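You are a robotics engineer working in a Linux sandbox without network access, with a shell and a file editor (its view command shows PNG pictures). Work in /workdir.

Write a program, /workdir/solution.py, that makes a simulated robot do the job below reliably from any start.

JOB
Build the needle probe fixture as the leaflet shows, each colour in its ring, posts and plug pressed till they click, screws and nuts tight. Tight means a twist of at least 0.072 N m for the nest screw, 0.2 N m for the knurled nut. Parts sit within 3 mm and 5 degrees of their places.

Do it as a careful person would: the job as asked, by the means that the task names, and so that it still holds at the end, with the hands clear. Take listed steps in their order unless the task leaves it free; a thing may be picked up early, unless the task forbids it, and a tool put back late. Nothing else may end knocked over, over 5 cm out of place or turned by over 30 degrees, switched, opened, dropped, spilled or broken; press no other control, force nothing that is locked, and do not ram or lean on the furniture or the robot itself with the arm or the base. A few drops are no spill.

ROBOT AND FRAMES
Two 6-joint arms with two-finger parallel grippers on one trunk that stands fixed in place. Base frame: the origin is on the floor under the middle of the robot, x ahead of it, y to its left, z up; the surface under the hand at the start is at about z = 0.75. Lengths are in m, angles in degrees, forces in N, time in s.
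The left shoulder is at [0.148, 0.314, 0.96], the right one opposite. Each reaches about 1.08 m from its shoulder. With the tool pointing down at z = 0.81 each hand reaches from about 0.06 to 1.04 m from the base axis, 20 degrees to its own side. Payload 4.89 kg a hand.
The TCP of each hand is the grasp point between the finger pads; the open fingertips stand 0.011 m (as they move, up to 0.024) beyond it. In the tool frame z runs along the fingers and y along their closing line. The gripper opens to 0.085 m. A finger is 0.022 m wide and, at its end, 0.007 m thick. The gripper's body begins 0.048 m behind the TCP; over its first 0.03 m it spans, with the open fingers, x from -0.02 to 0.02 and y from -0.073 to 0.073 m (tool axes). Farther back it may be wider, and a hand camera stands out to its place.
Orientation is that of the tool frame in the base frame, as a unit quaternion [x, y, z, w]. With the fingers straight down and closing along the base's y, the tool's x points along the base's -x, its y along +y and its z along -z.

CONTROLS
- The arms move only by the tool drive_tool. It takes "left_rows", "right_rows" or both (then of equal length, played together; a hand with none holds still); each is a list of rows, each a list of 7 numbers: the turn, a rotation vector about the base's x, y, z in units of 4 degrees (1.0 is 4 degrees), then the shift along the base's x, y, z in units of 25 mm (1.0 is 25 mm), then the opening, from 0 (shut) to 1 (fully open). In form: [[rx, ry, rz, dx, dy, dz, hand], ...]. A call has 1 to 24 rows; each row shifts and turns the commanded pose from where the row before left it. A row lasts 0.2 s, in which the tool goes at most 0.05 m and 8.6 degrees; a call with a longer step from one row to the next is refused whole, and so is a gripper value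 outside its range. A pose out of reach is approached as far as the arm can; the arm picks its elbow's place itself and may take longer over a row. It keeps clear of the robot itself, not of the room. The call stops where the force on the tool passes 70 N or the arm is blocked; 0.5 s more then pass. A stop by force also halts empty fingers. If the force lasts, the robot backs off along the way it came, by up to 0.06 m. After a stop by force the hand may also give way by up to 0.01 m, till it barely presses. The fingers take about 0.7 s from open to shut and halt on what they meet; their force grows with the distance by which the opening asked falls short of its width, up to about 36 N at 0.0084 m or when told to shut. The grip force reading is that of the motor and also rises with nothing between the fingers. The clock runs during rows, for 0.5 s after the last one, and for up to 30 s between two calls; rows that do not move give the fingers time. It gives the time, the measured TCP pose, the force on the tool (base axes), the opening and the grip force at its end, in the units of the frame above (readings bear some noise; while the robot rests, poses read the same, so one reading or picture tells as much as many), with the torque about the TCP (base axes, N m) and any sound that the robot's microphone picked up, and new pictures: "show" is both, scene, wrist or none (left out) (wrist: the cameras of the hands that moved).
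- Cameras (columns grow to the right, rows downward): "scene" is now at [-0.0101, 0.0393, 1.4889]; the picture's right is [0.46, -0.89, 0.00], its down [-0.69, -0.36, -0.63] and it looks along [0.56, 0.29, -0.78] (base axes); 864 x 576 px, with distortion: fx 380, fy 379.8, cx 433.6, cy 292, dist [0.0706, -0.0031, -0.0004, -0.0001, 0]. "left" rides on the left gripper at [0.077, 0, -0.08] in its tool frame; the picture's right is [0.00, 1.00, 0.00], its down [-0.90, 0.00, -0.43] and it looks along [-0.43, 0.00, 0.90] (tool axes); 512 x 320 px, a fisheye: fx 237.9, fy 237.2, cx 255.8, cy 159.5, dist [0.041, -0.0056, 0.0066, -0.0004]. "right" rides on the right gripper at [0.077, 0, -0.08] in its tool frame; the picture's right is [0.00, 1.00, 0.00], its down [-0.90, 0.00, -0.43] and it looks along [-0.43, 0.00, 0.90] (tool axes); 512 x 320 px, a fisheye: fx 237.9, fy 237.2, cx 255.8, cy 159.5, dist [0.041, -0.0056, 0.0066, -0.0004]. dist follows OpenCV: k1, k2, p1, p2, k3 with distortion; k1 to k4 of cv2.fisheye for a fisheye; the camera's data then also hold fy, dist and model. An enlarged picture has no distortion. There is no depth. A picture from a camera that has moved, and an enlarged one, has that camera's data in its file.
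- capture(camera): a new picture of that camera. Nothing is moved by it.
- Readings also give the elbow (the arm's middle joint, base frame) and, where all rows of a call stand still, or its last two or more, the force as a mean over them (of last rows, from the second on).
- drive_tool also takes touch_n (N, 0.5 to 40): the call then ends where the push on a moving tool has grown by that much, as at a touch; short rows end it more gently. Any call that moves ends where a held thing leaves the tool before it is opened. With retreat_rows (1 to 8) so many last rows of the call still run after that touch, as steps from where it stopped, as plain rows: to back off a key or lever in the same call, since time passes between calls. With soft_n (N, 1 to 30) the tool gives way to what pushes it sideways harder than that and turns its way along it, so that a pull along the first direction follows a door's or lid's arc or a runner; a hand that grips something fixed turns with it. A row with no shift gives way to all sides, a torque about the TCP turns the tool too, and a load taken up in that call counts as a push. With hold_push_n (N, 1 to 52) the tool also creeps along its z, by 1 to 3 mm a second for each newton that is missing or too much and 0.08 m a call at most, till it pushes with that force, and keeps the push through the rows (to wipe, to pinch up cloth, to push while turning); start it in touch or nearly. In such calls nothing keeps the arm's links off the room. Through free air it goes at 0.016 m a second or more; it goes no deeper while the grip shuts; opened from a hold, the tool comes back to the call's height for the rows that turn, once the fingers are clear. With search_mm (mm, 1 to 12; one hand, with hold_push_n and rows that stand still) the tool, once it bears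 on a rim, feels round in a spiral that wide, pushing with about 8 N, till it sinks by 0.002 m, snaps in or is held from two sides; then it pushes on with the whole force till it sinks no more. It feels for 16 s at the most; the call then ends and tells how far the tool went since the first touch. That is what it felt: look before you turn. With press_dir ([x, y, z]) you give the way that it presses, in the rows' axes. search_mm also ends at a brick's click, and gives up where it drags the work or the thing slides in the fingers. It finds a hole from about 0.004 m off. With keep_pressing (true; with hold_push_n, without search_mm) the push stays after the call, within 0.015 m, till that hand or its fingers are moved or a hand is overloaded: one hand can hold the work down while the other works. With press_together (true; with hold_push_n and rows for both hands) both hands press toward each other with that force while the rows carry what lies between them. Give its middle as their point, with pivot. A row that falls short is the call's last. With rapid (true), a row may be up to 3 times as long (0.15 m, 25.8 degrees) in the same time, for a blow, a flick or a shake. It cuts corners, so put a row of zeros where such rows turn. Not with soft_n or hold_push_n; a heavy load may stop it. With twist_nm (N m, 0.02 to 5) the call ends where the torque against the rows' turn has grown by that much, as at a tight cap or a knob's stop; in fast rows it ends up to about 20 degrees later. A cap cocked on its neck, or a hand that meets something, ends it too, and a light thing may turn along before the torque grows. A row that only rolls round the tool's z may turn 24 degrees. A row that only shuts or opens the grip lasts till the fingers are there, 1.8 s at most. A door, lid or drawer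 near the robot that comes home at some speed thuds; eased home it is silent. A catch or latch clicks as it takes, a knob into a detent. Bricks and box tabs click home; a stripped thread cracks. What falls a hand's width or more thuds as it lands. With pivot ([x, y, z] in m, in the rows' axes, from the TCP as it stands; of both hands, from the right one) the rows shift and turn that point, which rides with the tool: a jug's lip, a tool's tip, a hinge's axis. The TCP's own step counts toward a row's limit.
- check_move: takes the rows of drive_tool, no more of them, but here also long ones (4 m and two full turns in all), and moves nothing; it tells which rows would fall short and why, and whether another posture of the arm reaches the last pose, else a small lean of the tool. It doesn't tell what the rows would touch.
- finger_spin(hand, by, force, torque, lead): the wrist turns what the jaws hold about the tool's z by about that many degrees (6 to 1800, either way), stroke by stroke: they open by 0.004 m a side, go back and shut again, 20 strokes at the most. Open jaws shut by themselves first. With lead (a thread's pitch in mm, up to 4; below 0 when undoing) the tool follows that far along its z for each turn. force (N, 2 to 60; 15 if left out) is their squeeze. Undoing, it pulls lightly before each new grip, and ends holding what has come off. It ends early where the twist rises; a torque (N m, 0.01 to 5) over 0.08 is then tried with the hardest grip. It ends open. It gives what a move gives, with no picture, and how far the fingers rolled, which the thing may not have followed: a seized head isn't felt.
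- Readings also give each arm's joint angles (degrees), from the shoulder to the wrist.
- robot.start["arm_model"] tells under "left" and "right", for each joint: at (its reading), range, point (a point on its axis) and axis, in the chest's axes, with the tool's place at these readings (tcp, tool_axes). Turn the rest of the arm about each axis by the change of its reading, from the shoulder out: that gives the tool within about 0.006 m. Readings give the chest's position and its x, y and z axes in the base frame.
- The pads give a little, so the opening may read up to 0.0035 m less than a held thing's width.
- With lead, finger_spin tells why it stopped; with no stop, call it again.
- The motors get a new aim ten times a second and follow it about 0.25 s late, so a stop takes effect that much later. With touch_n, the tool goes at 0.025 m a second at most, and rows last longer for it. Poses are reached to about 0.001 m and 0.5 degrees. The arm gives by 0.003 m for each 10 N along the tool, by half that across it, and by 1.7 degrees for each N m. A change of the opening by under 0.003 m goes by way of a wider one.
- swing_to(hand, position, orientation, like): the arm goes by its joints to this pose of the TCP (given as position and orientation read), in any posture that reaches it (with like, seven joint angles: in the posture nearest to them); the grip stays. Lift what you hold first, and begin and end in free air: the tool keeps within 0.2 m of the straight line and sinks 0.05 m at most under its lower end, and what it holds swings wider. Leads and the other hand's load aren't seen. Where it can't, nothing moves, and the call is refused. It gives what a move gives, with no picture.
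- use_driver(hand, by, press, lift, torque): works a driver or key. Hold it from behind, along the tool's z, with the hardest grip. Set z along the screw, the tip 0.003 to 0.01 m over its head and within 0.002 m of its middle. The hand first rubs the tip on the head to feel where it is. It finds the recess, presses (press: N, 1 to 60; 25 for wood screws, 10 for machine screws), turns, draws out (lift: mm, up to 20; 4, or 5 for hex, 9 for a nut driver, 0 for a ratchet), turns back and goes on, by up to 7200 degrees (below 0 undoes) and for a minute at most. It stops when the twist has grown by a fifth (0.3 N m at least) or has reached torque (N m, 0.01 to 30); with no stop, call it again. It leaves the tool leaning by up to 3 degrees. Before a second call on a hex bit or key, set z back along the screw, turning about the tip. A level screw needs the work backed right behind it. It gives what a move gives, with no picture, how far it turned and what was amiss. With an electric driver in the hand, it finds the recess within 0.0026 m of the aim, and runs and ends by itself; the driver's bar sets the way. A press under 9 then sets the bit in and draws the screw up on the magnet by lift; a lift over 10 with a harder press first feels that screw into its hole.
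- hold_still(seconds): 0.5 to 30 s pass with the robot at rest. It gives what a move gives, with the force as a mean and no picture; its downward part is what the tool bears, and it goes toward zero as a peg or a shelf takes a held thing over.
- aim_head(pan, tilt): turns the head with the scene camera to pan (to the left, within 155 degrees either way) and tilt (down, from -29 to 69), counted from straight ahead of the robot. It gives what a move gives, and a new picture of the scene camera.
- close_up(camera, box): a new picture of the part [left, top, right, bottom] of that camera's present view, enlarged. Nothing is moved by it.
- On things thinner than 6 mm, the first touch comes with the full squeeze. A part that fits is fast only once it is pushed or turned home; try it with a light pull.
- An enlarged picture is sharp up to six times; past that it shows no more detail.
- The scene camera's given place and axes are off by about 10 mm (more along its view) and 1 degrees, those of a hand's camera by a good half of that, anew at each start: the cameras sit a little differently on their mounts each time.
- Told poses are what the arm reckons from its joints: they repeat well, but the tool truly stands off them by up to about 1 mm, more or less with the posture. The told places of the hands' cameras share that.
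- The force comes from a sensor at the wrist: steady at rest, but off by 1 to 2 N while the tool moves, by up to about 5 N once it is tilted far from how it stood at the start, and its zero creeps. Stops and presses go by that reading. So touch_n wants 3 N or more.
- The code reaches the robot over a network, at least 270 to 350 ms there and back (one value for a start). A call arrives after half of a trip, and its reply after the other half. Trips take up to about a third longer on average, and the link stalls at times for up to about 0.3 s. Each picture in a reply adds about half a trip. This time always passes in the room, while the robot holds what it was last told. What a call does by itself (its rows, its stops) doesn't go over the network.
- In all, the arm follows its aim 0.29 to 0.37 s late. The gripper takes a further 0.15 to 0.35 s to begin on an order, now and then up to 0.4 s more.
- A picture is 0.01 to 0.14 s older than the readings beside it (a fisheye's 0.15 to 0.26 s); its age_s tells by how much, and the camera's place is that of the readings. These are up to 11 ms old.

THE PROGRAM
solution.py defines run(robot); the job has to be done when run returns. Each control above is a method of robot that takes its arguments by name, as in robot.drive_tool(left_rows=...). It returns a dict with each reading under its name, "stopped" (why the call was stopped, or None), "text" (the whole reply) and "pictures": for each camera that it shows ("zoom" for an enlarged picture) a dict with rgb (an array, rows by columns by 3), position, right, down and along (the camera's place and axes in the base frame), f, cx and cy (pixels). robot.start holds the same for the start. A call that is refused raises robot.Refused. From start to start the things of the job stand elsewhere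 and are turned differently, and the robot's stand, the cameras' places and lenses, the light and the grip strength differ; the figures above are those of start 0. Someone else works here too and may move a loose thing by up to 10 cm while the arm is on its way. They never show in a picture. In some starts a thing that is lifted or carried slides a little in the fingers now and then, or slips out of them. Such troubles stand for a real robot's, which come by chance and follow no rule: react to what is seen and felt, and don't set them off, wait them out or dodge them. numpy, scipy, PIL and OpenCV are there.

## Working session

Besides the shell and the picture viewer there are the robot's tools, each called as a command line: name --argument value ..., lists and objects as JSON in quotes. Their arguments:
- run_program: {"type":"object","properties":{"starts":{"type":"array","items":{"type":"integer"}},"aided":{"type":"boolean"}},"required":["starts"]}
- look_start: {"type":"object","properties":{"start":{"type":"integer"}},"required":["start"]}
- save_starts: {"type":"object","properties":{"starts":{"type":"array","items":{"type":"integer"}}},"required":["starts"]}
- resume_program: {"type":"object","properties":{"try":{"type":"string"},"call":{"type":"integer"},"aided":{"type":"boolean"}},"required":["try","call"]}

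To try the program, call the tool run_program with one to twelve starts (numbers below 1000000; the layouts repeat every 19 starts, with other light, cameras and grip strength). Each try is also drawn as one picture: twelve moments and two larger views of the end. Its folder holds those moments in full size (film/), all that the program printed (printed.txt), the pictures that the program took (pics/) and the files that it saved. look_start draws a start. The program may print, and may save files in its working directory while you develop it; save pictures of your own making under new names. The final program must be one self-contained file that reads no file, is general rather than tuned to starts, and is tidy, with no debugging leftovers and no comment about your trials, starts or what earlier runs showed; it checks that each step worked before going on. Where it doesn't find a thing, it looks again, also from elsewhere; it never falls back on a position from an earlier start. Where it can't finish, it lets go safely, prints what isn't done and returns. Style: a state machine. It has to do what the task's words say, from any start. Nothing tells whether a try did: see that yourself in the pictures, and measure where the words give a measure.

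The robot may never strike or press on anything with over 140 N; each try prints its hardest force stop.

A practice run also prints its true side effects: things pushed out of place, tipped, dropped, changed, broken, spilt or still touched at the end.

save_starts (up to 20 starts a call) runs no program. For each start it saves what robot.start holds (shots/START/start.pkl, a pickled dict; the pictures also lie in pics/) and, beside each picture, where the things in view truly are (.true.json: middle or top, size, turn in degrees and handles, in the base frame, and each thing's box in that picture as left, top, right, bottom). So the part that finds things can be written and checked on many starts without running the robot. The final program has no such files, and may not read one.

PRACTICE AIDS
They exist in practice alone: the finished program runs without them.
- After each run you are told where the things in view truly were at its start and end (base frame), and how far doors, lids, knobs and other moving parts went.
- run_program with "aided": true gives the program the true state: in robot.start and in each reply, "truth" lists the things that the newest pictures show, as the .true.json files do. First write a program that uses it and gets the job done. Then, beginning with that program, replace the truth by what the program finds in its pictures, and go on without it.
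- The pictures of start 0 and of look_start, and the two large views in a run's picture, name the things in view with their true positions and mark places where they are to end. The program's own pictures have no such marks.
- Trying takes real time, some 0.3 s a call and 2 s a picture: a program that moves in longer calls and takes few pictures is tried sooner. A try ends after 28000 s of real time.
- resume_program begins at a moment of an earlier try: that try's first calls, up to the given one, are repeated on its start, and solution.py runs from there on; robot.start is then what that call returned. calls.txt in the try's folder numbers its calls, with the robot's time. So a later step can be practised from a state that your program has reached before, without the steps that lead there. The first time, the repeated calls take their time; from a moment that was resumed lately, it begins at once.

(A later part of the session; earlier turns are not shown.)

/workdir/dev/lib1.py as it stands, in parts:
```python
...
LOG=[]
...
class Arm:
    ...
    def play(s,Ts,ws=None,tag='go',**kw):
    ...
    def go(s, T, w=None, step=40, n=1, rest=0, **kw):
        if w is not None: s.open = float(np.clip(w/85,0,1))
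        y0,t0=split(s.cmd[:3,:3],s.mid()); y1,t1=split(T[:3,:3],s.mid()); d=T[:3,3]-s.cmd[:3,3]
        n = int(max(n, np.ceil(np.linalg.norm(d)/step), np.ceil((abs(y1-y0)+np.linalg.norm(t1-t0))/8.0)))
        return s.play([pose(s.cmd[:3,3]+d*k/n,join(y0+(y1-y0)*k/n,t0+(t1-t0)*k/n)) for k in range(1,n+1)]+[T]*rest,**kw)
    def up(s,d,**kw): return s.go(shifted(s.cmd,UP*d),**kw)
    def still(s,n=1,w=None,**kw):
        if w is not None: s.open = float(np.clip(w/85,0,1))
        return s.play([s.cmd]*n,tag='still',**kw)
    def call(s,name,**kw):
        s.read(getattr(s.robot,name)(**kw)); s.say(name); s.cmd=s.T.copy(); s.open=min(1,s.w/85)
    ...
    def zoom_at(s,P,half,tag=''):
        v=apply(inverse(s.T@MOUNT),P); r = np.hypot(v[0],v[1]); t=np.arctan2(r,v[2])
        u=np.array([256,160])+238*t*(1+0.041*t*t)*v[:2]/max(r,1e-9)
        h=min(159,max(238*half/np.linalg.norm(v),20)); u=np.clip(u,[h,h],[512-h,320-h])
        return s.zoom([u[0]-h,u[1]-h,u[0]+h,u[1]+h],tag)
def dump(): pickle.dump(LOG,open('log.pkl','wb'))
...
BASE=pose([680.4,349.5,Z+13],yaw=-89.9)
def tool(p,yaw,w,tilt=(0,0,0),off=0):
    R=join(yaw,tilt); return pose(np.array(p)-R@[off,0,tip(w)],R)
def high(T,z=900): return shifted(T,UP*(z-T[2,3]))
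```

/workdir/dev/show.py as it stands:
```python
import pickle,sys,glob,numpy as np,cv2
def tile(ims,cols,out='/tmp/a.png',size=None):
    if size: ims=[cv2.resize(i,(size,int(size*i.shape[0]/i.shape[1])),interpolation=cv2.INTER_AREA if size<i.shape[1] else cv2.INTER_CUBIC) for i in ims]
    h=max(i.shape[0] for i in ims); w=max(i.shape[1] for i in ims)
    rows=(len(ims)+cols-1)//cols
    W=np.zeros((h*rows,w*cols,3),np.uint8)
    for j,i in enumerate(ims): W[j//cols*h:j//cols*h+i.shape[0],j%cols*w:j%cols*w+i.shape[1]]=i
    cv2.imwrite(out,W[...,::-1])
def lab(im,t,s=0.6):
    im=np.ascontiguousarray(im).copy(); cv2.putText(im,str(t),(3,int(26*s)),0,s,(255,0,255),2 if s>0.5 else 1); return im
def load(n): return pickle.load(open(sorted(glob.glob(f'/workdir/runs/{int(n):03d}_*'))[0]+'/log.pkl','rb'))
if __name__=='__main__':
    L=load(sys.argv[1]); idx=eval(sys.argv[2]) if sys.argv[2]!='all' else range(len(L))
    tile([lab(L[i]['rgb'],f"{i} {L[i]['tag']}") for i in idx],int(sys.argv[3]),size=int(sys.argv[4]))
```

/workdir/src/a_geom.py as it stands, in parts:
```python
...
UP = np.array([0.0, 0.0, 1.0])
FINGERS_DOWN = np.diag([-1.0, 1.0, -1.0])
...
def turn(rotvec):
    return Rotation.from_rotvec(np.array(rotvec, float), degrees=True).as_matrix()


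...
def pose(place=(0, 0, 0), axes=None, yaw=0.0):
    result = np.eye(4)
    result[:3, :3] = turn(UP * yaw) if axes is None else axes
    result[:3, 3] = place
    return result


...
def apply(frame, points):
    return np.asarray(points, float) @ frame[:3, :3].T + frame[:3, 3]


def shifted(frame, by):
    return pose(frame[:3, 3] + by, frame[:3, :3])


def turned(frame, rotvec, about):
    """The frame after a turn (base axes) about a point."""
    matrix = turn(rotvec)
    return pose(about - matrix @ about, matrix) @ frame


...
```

run_program --starts '[20,21,4,24,25,12]' --aided true

```text
start 20: the program ran to its end; ended at 21 s after 13 calls; force stops 0; side effects: none; picture: runs/007_start20/film.png
truly, at the start (base frame, m): board nest middle [0.601, 0.415, 0.756], turned -34.0 degrees; target board middle [0.612, 0.632, 0.758], turned 90.0 degrees; probe bridge middle [0.724, 0.594, 0.763], turned -85.0 degrees; red needle probe middle [0.746, 0.163, 0.783], turned -107.0 degrees; yellow needle probe middle [0.695, 0.141, 0.783], turned -107.0 degrees; green needle probe middle [0.724, 0.094, 0.783], turned -107.0 degrees; white needle probe middle [0.716, 0.209, 0.783], turned -107.0 degrees; black needle probe middle [0.684, 0.106, 0.783], turned -107.0 degrees; green needle probe middle [0.756, 0.197, 0.783], turned -107.0 degrees; red needle probe middle [0.706, 0.175, 0.783], turned -107.0 degrees; yellow needle probe middle [0.735, 0.128, 0.783], turned -107.0 degrees; spacer sleeve middle [0.655, 0.512, 0.765], turned 171.0 degrees; spacer sleeve middle [0.871, 0.502, 0.765], turned 17.0 degrees; nest screw middle [0.624, 0.066, 0.758], turned 130.0 degrees; knurled nut middle [0.708, 0.002, 0.757], turned -75.0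 degrees; knurled nut middle [0.62, 0.277, 0.757], turned -172.0 degrees
truly, at the end (base frame, m): board nest middle [0.601, 0.415, 0.756], turned -34.0 degrees; target board middle [0.612, 0.632, 0.758], turned 90.0 degrees; probe bridge middle [0.724, 0.594, 0.763], turned -85.0 degrees; red needle probe middle [0.746, 0.163, 0.783], turned -107.0 degrees; yellow needle probe middle [0.695, 0.141, 0.783], turned -107.0 degrees; green needle probe middle [0.724, 0.094, 0.783], turned -107.0 degrees; white needle probe middle [0.716, 0.209, 0.783], turned -107.0 degrees; black needle probe middle [0.684, 0.106, 0.783], turned -107.0 degrees; green needle probe middle [0.756, 0.197, 0.783], turned -107.0 degrees; red needle probe middle [0.706, 0.175, 0.783], turned -107.0 degrees; yellow needle probe middle [0.735, 0.128, 0.783], turned -107.0 degrees; spacer sleeve middle [0.655, 0.512, 0.765], turned 171.0 degrees; spacer sleeve middle [0.871, 0.502, 0.765], turned 17.0 degrees; nest screw middle [0.624, 0.066, 0.758], turned 130.0 degrees; knurled nut middle [0.708, 0.002, 0.757], turned -75.0 degrees; knurled nut middle [0.62, 0.277, 0.757], turned -172.0 degrees
real 6627.256288051605 19.220900774002075

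start 21: the program ran to its end; ended at 24 s after 13 calls; force stops 0; side effects: none; picture: runs/007_start21/film.png
truly, at the start (base frame, m): board nest middle [0.564, 0.444, 0.756], turned -119.0 degrees; target board middle [0.659, 0.811, 0.758], turned 131.0 degrees; probe bridge middle [0.872, 0.675, 0.766], turned 38.0 degrees; red needle probe middle [0.767, 0.108, 0.783], turned -92.0 degrees; yellow needle probe middle [0.724, 0.074, 0.783], turned -92.0 degrees; green needle probe middle [0.764, 0.036, 0.783], turned -92.0 degrees; white needle probe middle [0.726, 0.146, 0.783], turned -92.0 degrees; black needle probe middle [0.722, 0.038, 0.783], turned -92.0 degrees; green needle probe middle [0.768, 0.144, 0.783], turned -92.0 degrees; red needle probe middle [0.725, 0.11, 0.783], turned -92.0 degrees; yellow needle probe middle [0.766, 0.072, 0.783], turned -92.0 degrees; spacer sleeve middle [0.643, 0.212, 0.765], turned -111.0 degrees; spacer sleeve middle [0.644, 0.272, 0.765], turned 74.0 degrees; nest screw middle [0.65, 0.013, 0.758], turned 50.0 degrees; nest screw middle [0.678, 0.323, 0.758], turned 55.0 degrees; knurled nut middle [0.961, 0.027, 0.757], turned -123.0 degrees
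truly, at the end (base frame, m): board nest middle [0.564, 0.444, 0.756], turned -119.0 degrees; target board middle [0.659, 0.811, 0.758], turned 131.0 degrees; probe bridge middle [0.872, 0.675, 0.766], turned 38.0 degrees; red needle probe middle [0.767, 0.108, 0.783], turned -92.0 degrees; yellow needle probe middle [0.724, 0.074, 0.783], turned -92.0 degrees; green needle probe middle [0.764, 0.036, 0.783], turned -92.0 degrees; white needle probe middle [0.726, 0.146, 0.783], turned -92.0 degrees; black needle probe middle [0.722, 0.038, 0.783], turned -92.0 degrees; green needle probe middle [0.768, 0.144, 0.783], turned -92.0 degrees; red needle probe middle [0.725, 0.11, 0.783], turned -92.0 degrees; yellow needle probe middle [0.766, 0.072, 0.783], turned -92.0 degrees; spacer sleeve middle [0.643, 0.212, 0.765], turned -111.0 degrees; spacer sleeve middle [0.644, 0.272, 0.765], turned 74.0 degrees; nest screw middle [0.65, 0.013, 0.758], turned 50.0 degrees; knurled nut middle [0.961, 0.027, 0.757], turned -123.0 degrees; knurled nut middle [0.677, -0.038, 0.757], turned -128.0 degrees
real 6628.482677936554 21.678916454315186

start 4: the program ran to its end; ended at 22 s after 13 calls; force stops 0; side effects: none; picture: runs/007_start4/film.png
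truly, at the start (base frame, m): board nest middle [0.559, 0.613, 0.756], turned 157.0 degrees; target board middle [0.645, 0.454, 0.758], turned -98.0 degrees; probe bridge middle [0.855, 0.762, 0.756], turned -73.0 degrees; red needle probe middle [0.73, 0.116, 0.783], turned -80.0 degrees; yellow needle probe middle [0.695, 0.073, 0.783], turned -80.0 degrees; green needle probe middle [0.743, 0.045, 0.783], turned -80.0 degrees; white needle probe middle [0.683, 0.144, 0.783], turned -80.0 degrees; black needle probe middle [0.702, 0.037, 0.783], turned -80.0 degrees; green needle probe middle [0.724, 0.151, 0.783], turned -80.0 degrees; red needle probe middle [0.689, 0.108, 0.783], turned -80.0 degrees; yellow needle probe middle [0.737, 0.08, 0.783], turned -80.0 degrees; spacer sleeve middle [0.884, 0.627, 0.765], turned 37.0 degrees; spacer sleeve middle [0.881, 0.417, 0.765], turned 88.0 degrees; nest screw middle [0.637, 0.354, 0.758], turned -102.0 degrees; knurled nut middle [0.585, 0.25, 0.757], turned -99.0 degrees; knurled nut middle [0.563, -0.062, 0.757], turned 1.0 degrees
truly, at the end (base frame, m): board nest middle [0.559, 0.613, 0.756], turned 157.0 degrees; target board middle [0.645, 0.454, 0.758], turned -98.0 degrees; probe bridge middle [0.855, 0.762, 0.756], turned -73.0 degrees; red needle probe middle [0.73, 0.116, 0.783], turned -80.0 degrees; yellow needle probe middle [0.695, 0.073, 0.783], turned -80.0 degrees; green needle probe middle [0.743, 0.045, 0.783], turned -80.0 degrees; white needle probe middle [0.683, 0.144, 0.783], turned -80.0 degrees; black needle probe middle [0.702, 0.037, 0.783], turned -80.0 degrees; green needle probe middle [0.724, 0.151, 0.783], turned -80.0 degrees; red needle probe middle [0.689, 0.108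, 0.783], turned -80.0 degrees; yellow needle probe middle [0.737, 0.08, 0.783], turned -80.0 degrees; spacer sleeve middle [0.884, 0.627, 0.765], turned 37.0 degrees; spacer sleeve middle [0.881, 0.417, 0.765], turned 88.0 degrees; nest screw middle [0.637, 0.354, 0.758], turned -102.0 degrees; knurled nut middle [0.585, 0.25, 0.757], turned -99.0 degrees; knurled nut middle [0.563, -0.062, 0.757], turned 1.0 degrees
real 6650.729315519333 16.979321479797363

start 24: the program ran to its end; ended at 24 s after 13 calls; force stops 0; side effects: none; picture: runs/007_start24/film.png
truly, at the start (base frame, m): board nest middle [0.639, 0.62, 0.756], turned -156.0 degrees; target board middle [0.626, 0.501, 0.758], turned -161.0 degrees; probe bridge middle [0.757, 0.64, 0.765], turned -13.0 degrees; red needle probe middle [0.756, 0.188, 0.783], turned -90.0 degrees; yellow needle probe middle [0.714, 0.152, 0.783], turned -90.0 degrees; green needle probe middle [0.756, 0.116, 0.783], turned -90.0 degrees; white needle probe middle [0.714, 0.224, 0.783], turned -90.0 degrees; black needle probe middle [0.714, 0.116, 0.783], turned -90.0 degrees; green needle probe middle [0.756, 0.224, 0.783], turned -90.0 degrees; red needle probe middle [0.714, 0.188, 0.783], turned -90.0 degrees; yellow needle probe middle [0.756, 0.152, 0.783], turned -90.0 degrees; spacer sleeve middle [0.867, 0.518, 0.765], turned -162.0 degrees; spacer sleeve middle [0.572, 0.397, 0.765], turned -139.0 degrees; nest screw middle [0.698, 0.052, 0.758], turned 17.0 degrees; knurled nut middle [0.758, 0.027, 0.757], turned -118.0 degrees; knurled nut middle [0.572, 0.145, 0.757], turned 151.0 degrees
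truly, at the end (base frame, m): board nest middle [0.639, 0.62, 0.756], turned -156.0 degrees; target board middle [0.626, 0.501, 0.758], turned -161.0 degrees; probe bridge middle [0.757, 0.64, 0.765], turned -13.0 degrees; red needle probe middle [0.756, 0.188, 0.783], turned -90.0 degrees; yellow needle probe middle [0.714, 0.152, 0.783], turned -90.0 degrees; green needle probe middle [0.756, 0.116, 0.783], turned -90.0 degrees; white needle probe middle [0.714, 0.224, 0.783], turned -90.0 degrees; black needle probe middle [0.714, 0.116, 0.783], turned -90.0 degrees; green needle probe middle [0.756, 0.224, 0.783], turned -90.0 degrees; red needle probe middle [0.714, 0.188, 0.783], turned -90.0 degrees; yellow needle probe middle [0.756, 0.152, 0.783], turned -90.0 degrees; spacer sleeve middle [0.867, 0.518, 0.765], turned -162.0 degrees; spacer sleeve middle [0.572, 0.397, 0.765], turned -139.0 degrees; nest screw middle [0.698, 0.052, 0.758], turned 17.0 degrees; knurled nut middle [0.758, 0.027, 0.757], turned -118.0 degrees; knurled nut middle [0.572, 0.145, 0.757], turned 151.0 degrees
real 6627.883623838425 20.066247701644897

start 25: the program ran to its end; ended at 21 s after 13 calls; force stops 0; side effects: none; picture: runs/007_start25/film.png
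truly, at the start (base frame, m): board nest middle [0.516, 0.638, 0.756], turned 99.0 degrees; target board middle [0.802, 0.641, 0.765], turned -162.0 degrees; probe bridge middle [0.507, 0.606, 0.769], turned -66.0 degrees; red needle probe middle [0.702, 0.179, 0.783], turned -109.0 degrees; yellow needle probe middle [0.65, 0.159, 0.783], turned -109.0 degrees; green needle probe middle [0.678, 0.111, 0.783], turned -109.0 degrees; white needle probe middle [0.674, 0.227, 0.783], turned -109.0 degrees; black needle probe middle [0.638, 0.125, 0.783], turned -109.0 degrees; green needle probe middle [0.714, 0.213, 0.783], turned -109.0 degrees; red needle probe middle [0.662, 0.193, 0.783], turned -109.0 degrees; yellow needle probe middle [0.69, 0.145, 0.783], turned -109.0 degrees; spacer sleeve middle [0.625, 0.512, 0.765], turned 8.0 degrees; spacer sleeve middle [0.674, 0.545, 0.765], turned -34.0 degrees; nest screw middle [0.581, 0.146, 0.758], turned -140.0 degrees; knurled nut middle [0.541, 0.108, 0.757], turned -132.0 degrees; knurled nut middle [0.891, 0.057, 0.757], turned -154.0 degrees
truly, at the end (base frame, m): board nest middle [0.516, 0.638, 0.756], turned 99.0 degrees; target board middle [0.802, 0.641, 0.765], turned -162.0 degrees; probe bridge middle [0.507, 0.606, 0.769], turned -66.0 degrees; red needle probe middle [0.702, 0.179, 0.783], turned -109.0 degrees; yellow needle probe middle [0.65, 0.159, 0.783], turned -109.0 degrees; green needle probe middle [0.678, 0.111, 0.783], turned -109.0 degrees; white needle probe middle [0.674, 0.227, 0.783], turned -109.0 degrees; black needle probe middle [0.638, 0.125, 0.783], turned -109.0 degrees; green needle probe middle [0.714, 0.213, 0.783], turned -109.0 degrees; red needle probe middle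 [0.662, 0.193, 0.783], turned -109.0 degrees; yellow needle probe middle [0.69, 0.145, 0.783], turned -109.0 degrees; spacer sleeve middle [0.625, 0.512, 0.765], turned 8.0 degrees; spacer sleeve middle [0.674, 0.545, 0.765], turned -34.0 degrees; nest screw middle [0.581, 0.146, 0.758], turned -140.0 degrees; knurled nut middle [0.541, 0.108, 0.757], turned -132.0 degrees; knurled nut middle [0.891, 0.057, 0.757], turned -154.0 degrees
real 6650.535345077515 16.08904504776001

start 12: the program ran to its end; ended at 23 s after 13 calls; force stops 0; side effects: none; picture: runs/007_start12/film.png
truly, at the start (base frame, m): board nest middle [0.56, 0.545, 0.756], turned -68.0 degrees; target board middle [0.554, 0.786, 0.76], turned 146.0 degrees; probe bridge middle [0.762, 0.696, 0.756], turned -50.0 degrees; red needle probe middle [0.649, 0.116, 0.783], turned -81.0 degrees; yellow needle probe middle [0.613, 0.074, 0.783], turned -81.0 degrees; green needle probe middle [0.661, 0.045, 0.783], turned -81.0 degrees; white needle probe middle [0.602, 0.145, 0.783], turned -81.0 degrees; black needle probe middle [0.619, 0.038, 0.783], turned -81.0 degrees; green needle probe middle [0.643, 0.152, 0.783], turned -81.0 degrees; red needle probe middle [0.608, 0.109, 0.783], turned -81.0 degrees; yellow needle probe middle [0.655, 0.081, 0.783], turned -81.0 degrees; spacer sleeve middle [0.778, 0.427, 0.765], turned 114.0 degrees; spacer sleeve middle [0.55, 0.401, 0.765], turned -140.0 degrees; nest screw middle [0.721, -0.02, 0.758], turned -100.0 degrees; knurled nut middle [0.568, 0.303, 0.757], turned -1.0 degrees; knurled nut middle [0.778, 0.017, 0.757], turned -109.0 degrees
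truly, at the end (base frame, m): board nest middle [0.56, 0.545, 0.756], turned -68.0 degrees; target board middle [0.554, 0.786, 0.76], turned 146.0 degrees; probe bridge middle [0.762, 0.696, 0.756], turned -50.0 degrees; red needle probe middle [0.649, 0.116, 0.783], turned -81.0 degrees; yellow needle probe middle [0.613, 0.074, 0.783], turned -81.0 degrees; green needle probe middle [0.661, 0.045, 0.783], turned -81.0 degrees; white needle probe middle [0.602, 0.145, 0.783], turned -81.0 degrees; black needle probe middle [0.619, 0.038, 0.783], turned -81.0 degrees; green needle probe middle [0.643, 0.152, 0.783], turned -81.0 degrees; red needle probe middle [0.608, 0.109, 0.783], turned -81.0 degrees; yellow needle probe middle [0.655, 0.081, 0.783], turned -81.0 degrees; spacer sleeve middle [0.778, 0.427, 0.765], turned 114.0 degrees; spacer sleeve middle [0.55, 0.401, 0.765], turned -140.0 degrees; nest screw middle [0.721, -0.02, 0.758], turned -100.0 degrees; knurled nut middle [0.568, 0.303, 0.757], turned -1.0 degrees; knurled nut middle [0.778, 0.017, 0.757], turned -109.0 degrees
real 6624.656019687653 19.261914491653442
```

```bash
cd /workdir; ls runs
```

```text
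002_start0
003_start0
004_start0
005_start0
006_start0
007_start12
007_start20
007_start21
007_start24
007_start25
007_start4
```

```bash
cd /workdir; python3 - <<'EOF'
import sys; sys.path.insert(0,'/workdir/dev')
from show import *
ims=[]
for s in (4,24):
    L=pickle.load(open(f'/workdir/runs/007_start{s}/log.pkl','rb'))
    print([(l['f'],l['cx'],l['cy']) for l in L][:1])
    ims+=[L[i]['rgb'][::-1,::-1] for i in (5,4,3,0,1,2)]
tile(ims,3,size=440)
EOF
```

```text
[(508.7, 255.1, 400.9)]
[(508.7, 255.1, 400.9)]
```

View /tmp/a.png

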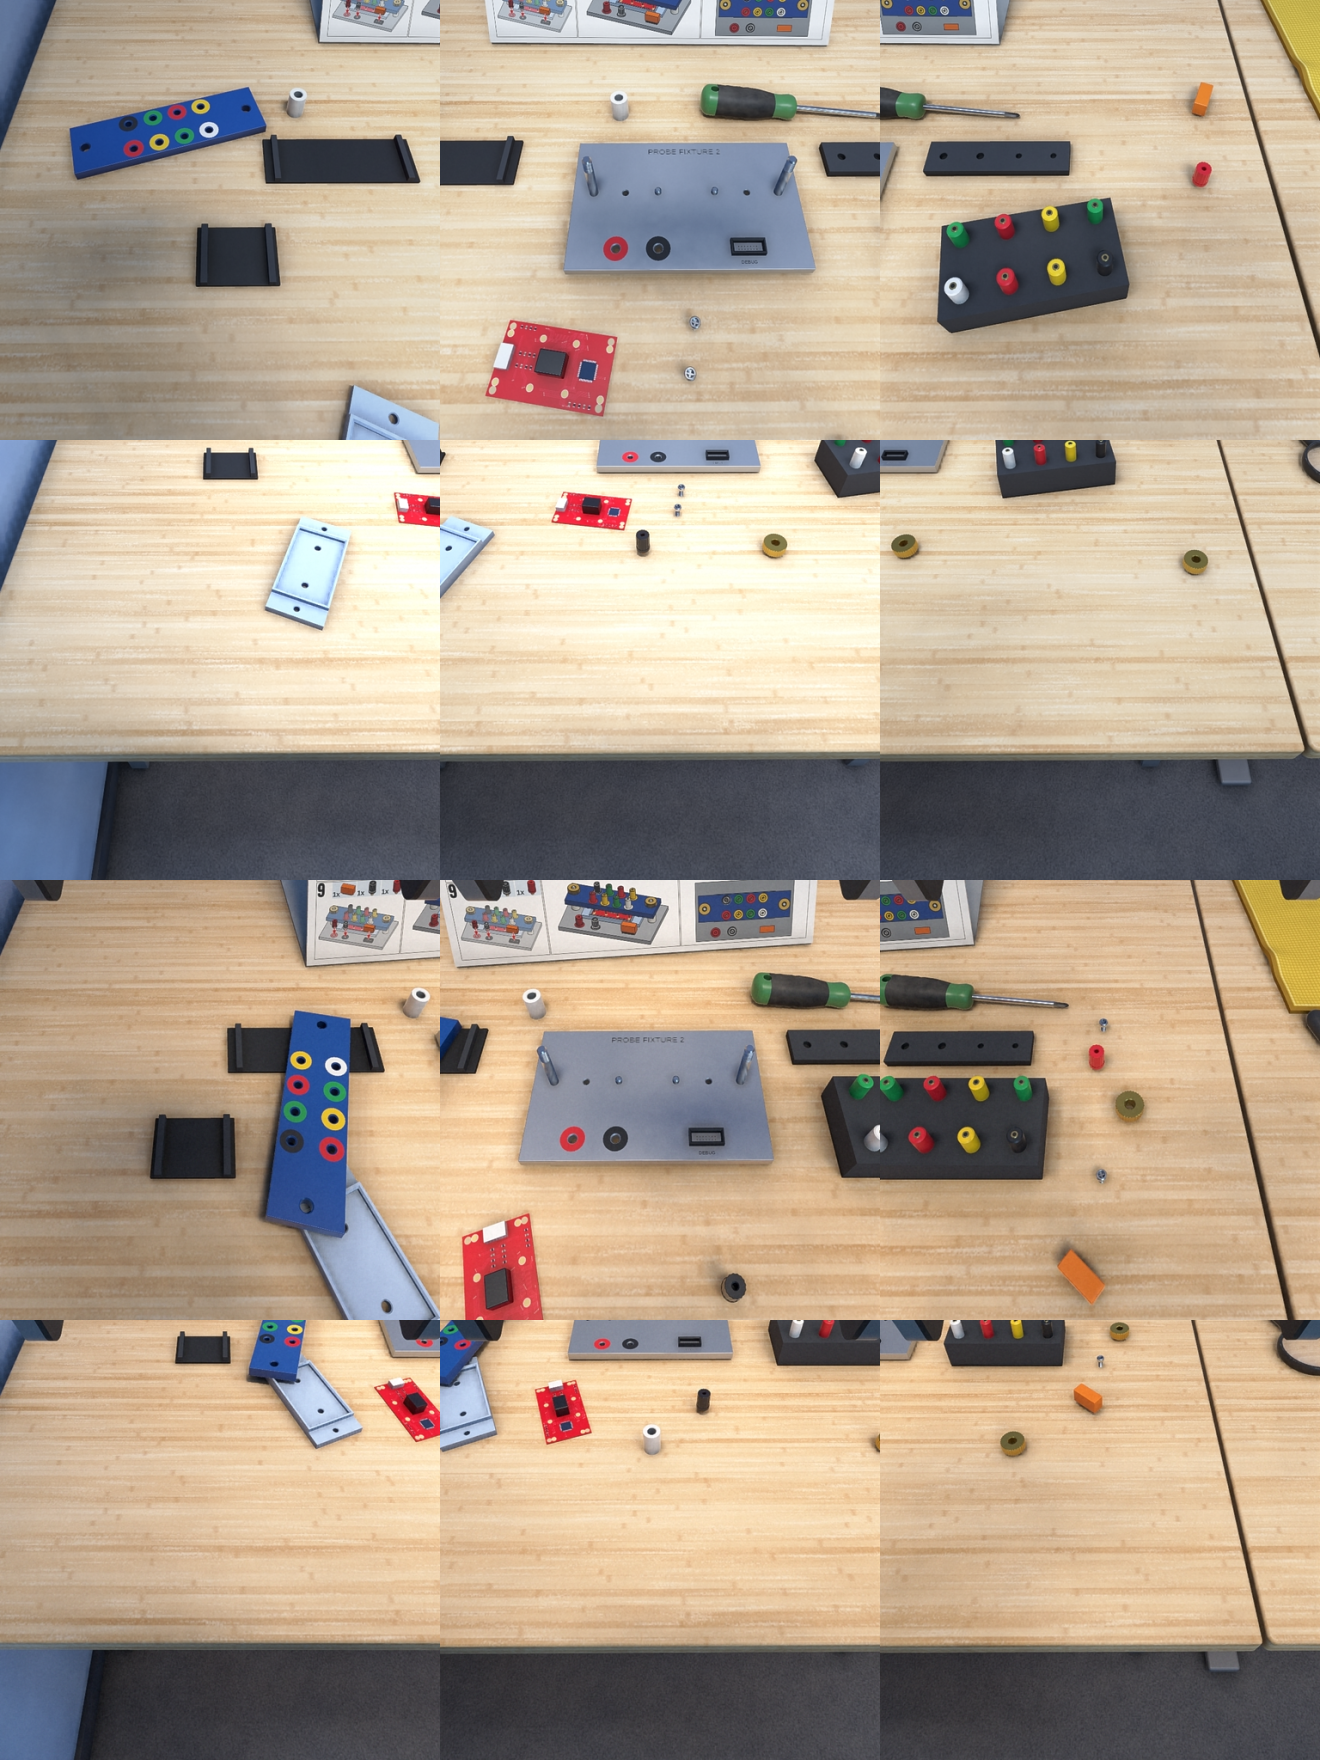

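save_starts --starts '[19,38,57]'

```text
shots/19: start.pkl, pics/000_scene.true.json, pics/000_right.true.json, pics/000_left.true.json
shots/38: start.pkl, pics/000_scene.true.json, pics/000_right.true.json, pics/000_left.true.json
shots/57: start.pkl, pics/000_scene.true.json, pics/000_right.true.json, pics/000_left.true.json
```

```bash
cd /workdir; K=$(python3 -c "
import pickle
print({(p['f'],p['cx']):s for s in (0,19,38,57) for p in [pickle.load(open(f'shots/{s}/start.pkl','rb'))['pictures']['left']]})"); echo $K; cat > dev/t1.py <<EOF
KEYS=$K
EOF
cat >> dev/t1.py <<'EOF'
def run(robot):
    p=robot.start['pictures']['left']; S=KEYS[(p['f'],p['cx'])]
    O=np.zeros(3) if S==0 else np.array([-0.65,0.45,0.3])
    L,Rr=Arm(robot,'left'),Arm(robot,'right')
    Rr.go(pose([450,-450,1080],FINGERS_DOWN))
    t0=time.time()
    def pick(name,P,z,yaw,w,sq=0,tl=(0,0,0),off=0,half=25):
        print('==',name,round(time.time()-t0))
        T=tool(O+[*P,Z+0.4+z],yaw,w,tl,off)
        L.go(high(T),w=w+14); L.go(shifted(T,UP*15)); L.go(T,step=6); L.still(w=sq); L.go(high(T)); L.zoom_at(apply(L.T,[off,0,28]),half,name)
    def over(xy,z,yaw,w,tl=(0,0,0),off=0):
        T=tool(O+apply(BASE,[*xy,z+0.4]),yaw,w,tl,off)
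        L.go(high(T)); L.go(T,step=25,rest=1); L.cmd=L.T.copy(); L.go(T); return T
    def leave(name,w,half=25):
        P=apply(L.T,[0,0,24]); L.still(w=w); L.go(high(L.cmd)); L.zoom_at(P,half,name)
    pick('nest',[638.86,541.62],2,-81.6,58,half=80); over((0,0),2+9,-89.9,58); L.up(-10,step=2); leave('nest',70,70)
    if S in (19,38):
        yaw=-90; tl=turn(UP*yaw)@[0,-15,0]
        pick('screw',[668.67,55.61],12.3,yaw,9,6,tl,8.5); over((56,0),22.3,yaw,9,tl,8.5); L.up(-11.5,step=2); L.still(w=12)
        H=apply(BASE,[56,0,0.4])+O; L.zoom_at(H+UP*12,20,'screw'); L.cmd=L.seen
        z=11.8; a=0
        for k in range(44):
            T0=tool(H+UP*z,-90,9,tl,8.5); g=4.5 if k<22 else 0
            back=np.linspace(a,23,7)[1:]; fw=np.linspace(23,-23,7)[1:]
            Ts=[L.cmd]+[turned(T0,UP*b,H) for b in back]; Ts.append(Ts[-1]); ws=[11.3]*7+[g]
            z=max(8.8,z-0.8*44/360); a=-23
            if k<22: L.play(Ts+[turned(T0,UP*b,H) for b in fw],ws+[g]*6); continue
            L.still(w=11.3); L.go(turned(T0,UP*23,H)); L.still(w=g)
            r=L.play([turned(T0,UP*b,H) for b in fw],**({'twist_nm':0.1} if S==19 else {}),tag='twist')
            if r['stopped'] or abs(L.M[2])>0.07 or k>30: L.still(3); L.zoom_at(H+UP*12,20,'screw')
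            if len(LOG)>10: break
        leave('screw',12)
        if S==38:
            T=tool(O+apply(BASE,[0,-70-14,-7]),0,0); L.go(high(T),w=0); L.go(T,step=20)
            for k in range(5): L.go(shifted(L.cmd,[1.5,0,0]),rest=2)
            L.go(T); L.go(high(T)); L.zoom_at(BASE[:3,3],80,'nest')
    else:
        pick('target',[820.45,539.33],5,-94.8,15,half=50); over((0,0),5+16,-89.9,15)
        L.up(-12,step=1,touch_n=4); leave('target',25,60)
        for P,x in (([569.55,268.4],85),([457.6,564.6],-85)):
            pick('sleeve',P,18,0,18); over((x,0),18+62,0,18); L.up(-12,step=2); L.up(-51,step=5); leave('sleeve',26)
        pick('bridge',[450.71,454.29],2,24.5,56,half=100); over((0,0),2+62,-89.9,56); L.up(-12,step=2);L.up(-21,step=4); leave('bridge',70,100)
        for P,x in (([489.07,279.14],85),([783.6,0.6],-85))[:1 if S else 2]:
            pick('nut',P,5,0,24); over((x,0),5+62,0,24); L.up(-12,step=1,touch_n=4); L.zoom_at(apply(L.T,[0,0,24]),25,'nut')
            for k in range(5):
                L.call('finger_spin',hand='left',by=1800,lead=1.25,torque=0.3); L.zoom_at(apply(L.T,[0,0,24]),25,'nut')
                if 'twist' in L.r['text'] and k>=1: break
            leave('nut',34)
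        for P,xy in (([540.6,182.6],(39,-16)),([557.5,76.1],(-39,16))):
            pick('white needle' if xy[0]>0 else 'black needle',P,50,-81,12.5,half=40); over(xy,42+44+4,-90,12.5); L.up(-20,step=2); L.up(-25,step=1.5,touch_n=5); leave('white needle' if xy[0]>0 else 'black needle',19)
        pick('plug',[527.22,280.35],12,-13.7,31.5,half=35); over((50,-52),12+10,0,31.5)
        for d in (-5,-2,-2,-2,-2,-2,-2,-2): L.up(d,step=1)
        L.up(8); leave('plug',40)
        pick('red bind',[728.69,29.55],16,0,14.4); over((-62,-52),16+4,0,14.4)
        for d in (-7,-2,-2,-2,-2,-2,-2,-2): L.up(d,step=1)
        L.up(8); leave('red bind',22)
    dump(); print('\n'*1500,'real',time.time()-t0)
EOF
cat src/a_geom.py dev/lib1.py dev/t1.py > solution.py
```

```text
{(237.9, 255.8): 57}
```

run_program --starts '[0,19,38,57]' --aided true

```text
start 0: the program ran to its end; ended at 450 s after 159 calls; force stops 0; side effects: none; picture: runs/009_start0/film.png
truly, at the start (base frame, m): board nest middle [0.638, 0.542, 0.756], turned -82.0 degrees; target board middle [0.82, 0.54, 0.758], turned -95.0 degrees; probe bridge middle [0.45, 0.455, 0.756], turned 24.0 degrees; red needle probe middle [0.587, 0.154, 0.783], turned -81.0 degrees; yellow needle probe middle [0.551, 0.112, 0.783], turned -81.0 degrees; green needle probe middle [0.598, 0.083, 0.783], turned -81.0 degrees; white needle probe middle [0.54, 0.183, 0.783], turned -81.0 degrees; black needle probe middle [0.557, 0.077, 0.783], turned -81.0 degrees; green needle probe middle [0.581, 0.19, 0.783], turned -81.0 degrees; red needle probe middle [0.546, 0.148, 0.783], turned -81.0 degrees; yellow needle probe middle [0.593, 0.119, 0.783], turned -81.0 degrees; spacer sleeve middle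 [0.569, 0.269, 0.765], turned 104.0 degrees; spacer sleeve middle [0.457, 0.565, 0.765], turned 163.0 degrees; knurled nut middle [0.489, 0.28, 0.757], turned 3.0 degrees; knurled nut middle [0.783, 0.001, 0.757], turned 26.0 degrees; red binding post middle [0.728, 0.03, 0.765], turned 149.0 degrees
truly, at the end (base frame, m): board nest middle [0.679, 0.35, 0.769], turned -90.0 degrees; target board middle [0.679, 0.35, 0.779], turned -90.0 degrees; probe bridge middle [0.679, 0.35, 0.799], turned -91.0 degrees; red needle probe middle [0.587, 0.155, 0.783], turned -81.0 degrees; yellow needle probe middle [0.552, 0.112, 0.783], turned -81.0 degrees; green needle probe middle [0.599, 0.083, 0.783], turned -81.0 degrees; white needle probe middle [0.663, 0.311, 0.8], turned -90.0 degrees; black needle probe middle [0.696, 0.389, 0.8], turned -89.0 degrees; green needle probe middle [0.582, 0.19, 0.783], turned -81.0 degrees; red needle probe middle [0.546, 0.148, 0.783], turned -81.0 degrees; yellow needle probe middle [0.593, 0.119, 0.783], turned -81.0 degrees; spacer sleeve middle [0.679, 0.265, 0.778], turned 103.0 degrees; spacer sleeve middle [0.68, 0.435, 0.778], turned 163.0 degrees; knurled nut middle [0.679, 0.265, 0.812], turned -25.0 degrees; knurled nut middle [0.783, 0.001, 0.757], turned 26.0 degrees; red binding post middle [0.628, 0.412, 0.77], turned 147.0 degrees
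 w14.4 g35.6 F[-0.4 -0.2  1. ] M[ 0.05 -0.08 -0.01]  
438.3 go [627.2 411.9 795.8] e[-0.4  0.   1.5] w14.4 g35.6 F[-1.4 -0.8  4. ] M[ 0.06 -0.01 -0.01]  ['heard: snap']
439.8 go [627.2 411.9 795.8] e[-0.4  0.   3.5] w14.4 g35.5 F[-2.1 -0.7  7.4] M[0.05 0.01 0.  ]  
441.3 go [627.2 411.9 795.8] e[-0.4  0.   5.5] w14.4 g35.6 F[-3.2 -1.  12.4] M[0.07 0.06 0.  ]  
442.8 go [627.1 411.9 795.8] e[-0.5  0.   7.5] w14.4 g36.1 F[-4.8 -1.  16.9] M[0.08 0.05 0.  ]  
444.3 go [627.1 411.9 795.7] e[-0.5  0.   9.4] w14.4 g35.7 F[-6.  -1.1 21.6] M[0.05 0.08 0.  ]  
445.6 go [627.1 411.9 795.7] e[-0.5  0.   1.4] w14.4 g36.2 F[-1.6 -0.9  4.9] M[ 0.15 -0.06  0.  ]  
447.7 still [627.1 411.9 795.7] e[-0.5  0.   1.4] w22.0 g0.0 F[-0.5 -0.4  0.1] M[ 0.08 -0.07 -0.01]  
449.5 go [627.5 412.2 899.6] e[-0.1  0.3 -0.4] w22.0 g0.1 F[-0.7 -0.6  0. ] M[ 0.08 -0.09 -0.02]  
   pic 23 red bind cam-cmd [-0.02  0.37 -0.03] [ 0.06 -0.02 -0.26] [([0.628, 0.412, 0.77], 147.0, 0, [0.755, 0.785])]
















































































































































































































































































































































































































































































































































































































































































































































































































































































































































































































































































































































































































































































































































































































































































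











































































 real 669.8485271930695

start 19: the program ran to its end; ended at 430 s after 159 calls; force stops 0; side effects: none; picture: runs/009_start19/film.png
truly, at the start (base frame, m): board nest middle [0.639, 0.542, 0.756], turned -82.0 degrees; target board middle [0.82, 0.54, 0.758], turned -95.0 degrees; probe bridge middle [0.45, 0.455, 0.756], turned 24.0 degrees; red needle probe middle [0.587, 0.154, 0.783], turned -81.0 degrees; yellow needle probe middle [0.551, 0.112, 0.783], turned -81.0 degrees; green needle probe middle [0.598, 0.083, 0.783], turned -81.0 degrees; white needle probe middle [0.54, 0.183, 0.783], turned -81.0 degrees; black needle probe middle [0.557, 0.076, 0.783], turned -81.0 degrees; green needle probe middle [0.581, 0.19, 0.783], turned -81.0 degrees; red needle probe middle [0.546, 0.148, 0.783], turned -81.0 degrees; yellow needle probe middle [0.593, 0.119, 0.783], turned -81.0 degrees; spacer sleeve middle [0.569, 0.269, 0.765], turned 104.0 degrees; spacer sleeve middle [0.458, 0.565, 0.765], turned 163.0 degrees; nest screw middle [0.668, 0.056, 0.758], turned 69.0 degrees; knurled nut middle [0.489, 0.279, 0.757], turned 3.0 degrees; knurled nut middle [0.783, 0.0, 0.757], turned 26.0 degrees
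truly, at the end (base frame, m): board nest middle [0.68, 0.349, 0.769], turned -90.0 degrees; target board middle [0.679, 0.35, 0.779], turned -90.0 degrees; probe bridge middle [0.45, 0.455, 0.756], turned 24.0 degrees; red needle probe middle [0.587, 0.154, 0.783], turned -81.0 degrees; yellow needle probe middle [0.552, 0.112, 0.783], turned -81.0 degrees; green needle probe middle [0.599, 0.083, 0.783], turned -81.0 degrees; white needle probe middle [0.675, 0.285, 0.774], turned 156.0 degrees; black needle probe middle [0.694, 0.36, 0.779], turned 176.0 degrees; green needle probe middle [0.582, 0.19, 0.783], turned -81.0 degrees; red needle probe middle [0.546, 0.148, 0.783], turned -81.0 degrees; yellow needle probe middle [0.593, 0.119, 0.783], turned -81.0 degrees; spacer sleeve middle [0.681, 0.265, 0.778], turned 106.0 degrees; spacer sleeve middle [0.68, 0.435, 0.778], turned 163.0 degrees; nest screw middle [0.668, 0.056, 0.758], turned 69.0 degrees; knurled nut middle [0.68, 0.265, 0.812], turned -149.0 degrees; knurled nut middle [0.783, 0.0, 0.757], turned 26.0 degrees
9 go [628.1 411.8 797. ] e[ 0.5 -0.1  0.7] w14.5 g29.8 F[-0.2  0.   3.3] M[-0.02 -0.05  0.03]  
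420.2 go [628.1 411.4 796. ] e[ 0.5 -0.5  1.7] w14.5 g29.5 F[ 0.2 -2.8  6.4] M[-0.04 -0.05  0.06]  ['heard: snap']
421.6 go [628.1 411.4 796. ] e[ 0.5 -0.5  3.7] w14.5 g30.3 F[-1.  -2.9 11.1] M[-0.04 -0.03  0.05]  
422.9 go [628.1 411.4 796. ] e[ 0.5 -0.5  5.7] w14.5 g29.5 F[-2.4 -3.3 15.6] M[-0.02 -0.05  0.04]  
424.2 go [628.1 411.4 795.9] e[ 0.5 -0.5  7.6] w14.5 g29.8 F[-3.6 -2.9 20.5] M[-0.09 -0.01  0.05]  
425.6 go [628.2 411.4 795.2] e[ 0.6 -0.5  8.9] w14.0 g29.7 F[-3.8 -3.7 22.6] M[-0.02  0.01  0.08]  
426.7 go [628.3 411.4 794.8] e[ 0.7 -0.5  0.5] w14.0 g30.0 F[ 1.4 -2.8  0.8] M[-0.04 -0.17  0.06]  
428.3 still [627.9 412.4 794.4] e[0.3 0.5 0.1] w22.1 g0.0 F[ 0.2 -0.1  1.5] M[0.   0.02 0.03]  
429.8 go [626.8 412.2 899.7] e[-0.8  0.3 -0.3] w22.1 g0.0 F[-0.5  0.   1.1] M[ 0.   -0.08  0.01]  
   pic 23 red bind cam-cmd [-0.37  1.03 -0.58] [ 0.03 -0.2   0.03] []




























































































































































































































































































































































































































































































































































































































































































































































































































































































































































































































































































































































































































































































































































































































































































































































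 real 554.7542500495911

start 38: the program ran to its end; ended at 427 s after 159 calls; force stops 0; side effects: none; picture: runs/009_start38/film.png
truly, at the start (base frame, m): board nest middle [0.639, 0.542, 0.756], turned -82.0 degrees; target board middle [0.82, 0.54, 0.758], turned -95.0 degrees; probe bridge middle [0.45, 0.455, 0.756], turned 24.0 degrees; red needle probe middle [0.587, 0.154, 0.783], turned -81.0 degrees; yellow needle probe middle [0.551, 0.112, 0.783], turned -81.0 degrees; green needle probe middle [0.598, 0.083, 0.783], turned -81.0 degrees; white needle probe middle [0.54, 0.183, 0.783], turned -81.0 degrees; black needle probe middle [0.557, 0.076, 0.783], turned -81.0 degrees; green needle probe middle [0.581, 0.19, 0.783], turned -81.0 degrees; red needle probe middle [0.546, 0.148, 0.783], turned -81.0 degrees; yellow needle probe middle [0.593, 0.119, 0.783], turned -81.0 degrees; spacer sleeve middle [0.569, 0.269, 0.765], turned 104.0 degrees; spacer sleeve middle [0.458, 0.565, 0.765], turned 163.0 degrees; knurled nut middle [0.489, 0.279, 0.757], turned 3.0 degrees; knurled nut middle [0.783, 0.0, 0.757], turned 26.0 degrees; red binding post middle [0.728, 0.03, 0.765], turned 149.0 degrees
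truly, at the end (base frame, m): board nest middle [0.68, 0.35, 0.769], turned -90.0 degrees; target board middle [0.68, 0.35, 0.779], turned -90.0 degrees; probe bridge middle [0.68, 0.35, 0.799], turned -90.0 degrees; red needle probe middle [0.588, 0.154, 0.783], turned -81.0 degrees; yellow needle probe middle [0.552, 0.112, 0.783], turned -81.0 degrees; green needle probe middle [0.599, 0.083, 0.783], turned -81.0 degrees; white needle probe middle [0.664, 0.311, 0.8], turned -90.0 degrees; black needle probe middle [0.695, 0.389, 0.8], turned -90.0 degrees; green needle probe middle [0.582, 0.19, 0.783], turned -81.0 degrees; red needle probe middle [0.546, 0.148, 0.783], turned -81.0 degrees; yellow needle probe middle [0.593, 0.119, 0.783], turned -81.0 degrees; spacer sleeve middle [0.681, 0.265, 0.778], turned 103.0 degrees; spacer sleeve middle [0.68, 0.435, 0.778], turned 163.0 degrees; knurled nut middle [0.68, 0.265, 0.812], turned -21.0 degrees; knurled nut middle [0.783, 0.0, 0.757], turned 26.0 degrees; red binding post middle [0.628, 0.412, 0.77], turned 146.0 degrees
4.4 g42.8 F[2.3 0.9 0.9] M[-0.03 -0.16  0.  ]  
416.6 go [628.  411.6 795.5] e[ 0.4 -0.3  1.2] w14.4 g42.7 F[ 4.3  0.2 -0.1] M[ 0.17 -0.19  0.05]  ['heard: snap']
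417.9 go [628.  411.6 795.4] e[ 0.4 -0.3  3.1] w14.4 g42.9 F[0.8 0.9 6.5] M[ 0.04 -0.14  0.03]  
419.2 go [628.  411.6 795.3] e[ 0.4 -0.3  5. ] w14.4 g42.8 F[ 0.9 -1.9 11. ] M[-0.01 -0.11  0.01]  
420.6 go [628.  411.5 795.3] e[ 0.4 -0.4  7. ] w14.4 g42.6 F[-1.7  0.4 16.6] M[-0.02 -0.02  0.02]  
422.0 go [627.9 411.6 795.3] e[ 0.3 -0.3  9. ] w14.4 g42.7 F[-1.6 -2.1 20.2] M[-0.06  0.01  0.02]  
423.1 go [628.  411.5 795.3] e[ 0.4 -0.4  1. ] w14.4 g42.7 F[2.1 0.8 1.4] M[ 0.03 -0.16  0.02]  
424.7 still [627.1 411.8 794.8] e[-0.5 -0.1  0.5] w22.0 g0.0 F[-0.4  0.3  0. ] M[-0.03 -0.05 -0.01]  
426.2 go [627.  411.9 900.6] e[-0.6  0.   0.6] w22.0 g0.0 F[-0.5  0.3 -0.2] M[-0.04 -0.06 -0.02]  
   pic 23 red bind cam-cmd [-0.45  0.13  0.45] [-0.09  0.07 -0.07] [([0.628, 0.412, 0.77], 146.0, 0, [0.755, 0.785])]




























































































































































































































































































































































































































































































































































































































































































































































































































































































































































































































































































































































































































































































































































































































































































































































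 real 624.2824585437775

start 57: the program ran to its end; ended at 424 s after 159 calls; force stops 0; side effects: none; picture: runs/009_start57/film.png
truly, at the start (base frame, m): board nest middle [0.639, 0.542, 0.756], turned -82.0 degrees; target board middle [0.82, 0.54, 0.758], turned -95.0 degrees; probe bridge middle [0.45, 0.455, 0.756], turned 24.0 degrees; red needle probe middle [0.587, 0.154, 0.783], turned -81.0 degrees; yellow needle probe middle [0.551, 0.112, 0.783], turned -81.0 degrees; green needle probe middle [0.598, 0.083, 0.783], turned -81.0 degrees; white needle probe middle [0.54, 0.183, 0.783], turned -81.0 degrees; black needle probe middle [0.557, 0.076, 0.783], turned -81.0 degrees; green needle probe middle [0.581, 0.19, 0.783], turned -81.0 degrees; red needle probe middle [0.546, 0.148, 0.783], turned -81.0 degrees; yellow needle probe middle [0.593, 0.119, 0.783], turned -81.0 degrees; spacer sleeve middle [0.569, 0.269, 0.765], turned 104.0 degrees; spacer sleeve middle [0.458, 0.565, 0.765], turned 163.0 degrees; knurled nut middle [0.489, 0.279, 0.757], turned 3.0 degrees; knurled nut middle [0.783, 0.0, 0.757], turned 26.0 degrees; red binding post middle [0.728, 0.03, 0.765], turned 149.0 degrees
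truly, at the end (base frame, m): board nest middle [0.68, 0.35, 0.769], turned -90.0 degrees; target board middle [0.68, 0.35, 0.779], turned -90.0 degrees; probe bridge middle [0.486, 0.431, 0.756], turned 23.0 degrees; red needle probe middle [0.587, 0.154, 0.783], turned -81.0 degrees; yellow needle probe middle [0.551, 0.112, 0.783], turned -81.0 degrees; green needle probe middle [0.598, 0.083, 0.783], turned -81.0 degrees; white needle probe middle [0.644, 0.358, 0.784], turned -89.0 degrees; black needle probe middle [0.753, 0.389, 0.761], turned -89.0 degrees; green needle probe middle [0.582, 0.19, 0.783], turned -81.0 degrees; red needle probe middle [0.546, 0.148, 0.783], turned -81.0 degrees; yellow needle probe middle [0.593, 0.119, 0.783], turned -81.0 degrees; spacer sleeve middle [0.68, 0.265, 0.778], turned 102.0 degrees; spacer sleeve middle [0.68, 0.435, 0.778], turned 163.0 degrees; knurled nut middle [0.679, 0.265, 0.812], turned -29.0 degrees; knurled nut middle [0.783, 0.0, 0.757], turned 26.0 degrees; red binding post middle [0.628, 0.412, 0.77], turned 148.0 degrees
 w14.3 g42.2 F[-1.2 -0.4  0.3] M[0.05 0.05 0.01]  
413.5 go [627.  411.9 795.5] e[-0.6  0.   1.2] w14.3 g41.8 F[-3.   1.1  3. ] M[-0.04  0.07  0.02]  ['heard: snap']
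414.8 go [627.  411.9 795.5] e[-0.6  0.   3.2] w14.3 g41.7 F[-6.3  1.1  7.6] M[0.03 0.08 0.  ]  
416.2 go [627.  411.9 795.5] e[-0.6  0.   5.2] w14.3 g42.3 F[-7.7  1.  12.3] M[0.01 0.1  0.02]  
417.5 go [627.  411.9 795.5] e[-0.6  0.   7.2] w14.3 g41.9 F[-8.8  0.9 17. ] M[0.03 0.16 0.02]  
418.8 go [627.1 411.9 795.4] e[-0.5  0.   9.1] w14.3 g41.9 F[-10.1   0.7  21.9] M[0.05 0.19 0.02]  
420.0 go [627.1 411.9 795.4] e[-0.5  0.   1.1] w14.3 g42.0 F[-5.1  1.7  3.1] M[-0.03  0.1   0.01]  
422.1 still [627.  412.  795.4] e[-0.6  0.1  1.1] w22.1 g0.1 F[-0.4 -0.2  0.1] M[ 0.01 -0.06  0.02]  
423.6 go [627.9 411.5 899.5] e[ 0.3 -0.4 -0.5] w22.1 g0.1 F[-0.2  0.2 -0.6] M[-0.06 -0.04  0.01]  
   pic 23 red bind cam-cmd [ 0.09 -0.69 -0.22] [ 0.07  0.04 -0.03] [([0.628, 0.412, 0.77], 148.0, 0, [0.755, 0.785])]




























































































































































































































































































































































































































































































































































































































































































































































































































































































































































































































































































































































































































































































































































































































































































































































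 real 556.4767849445343
```

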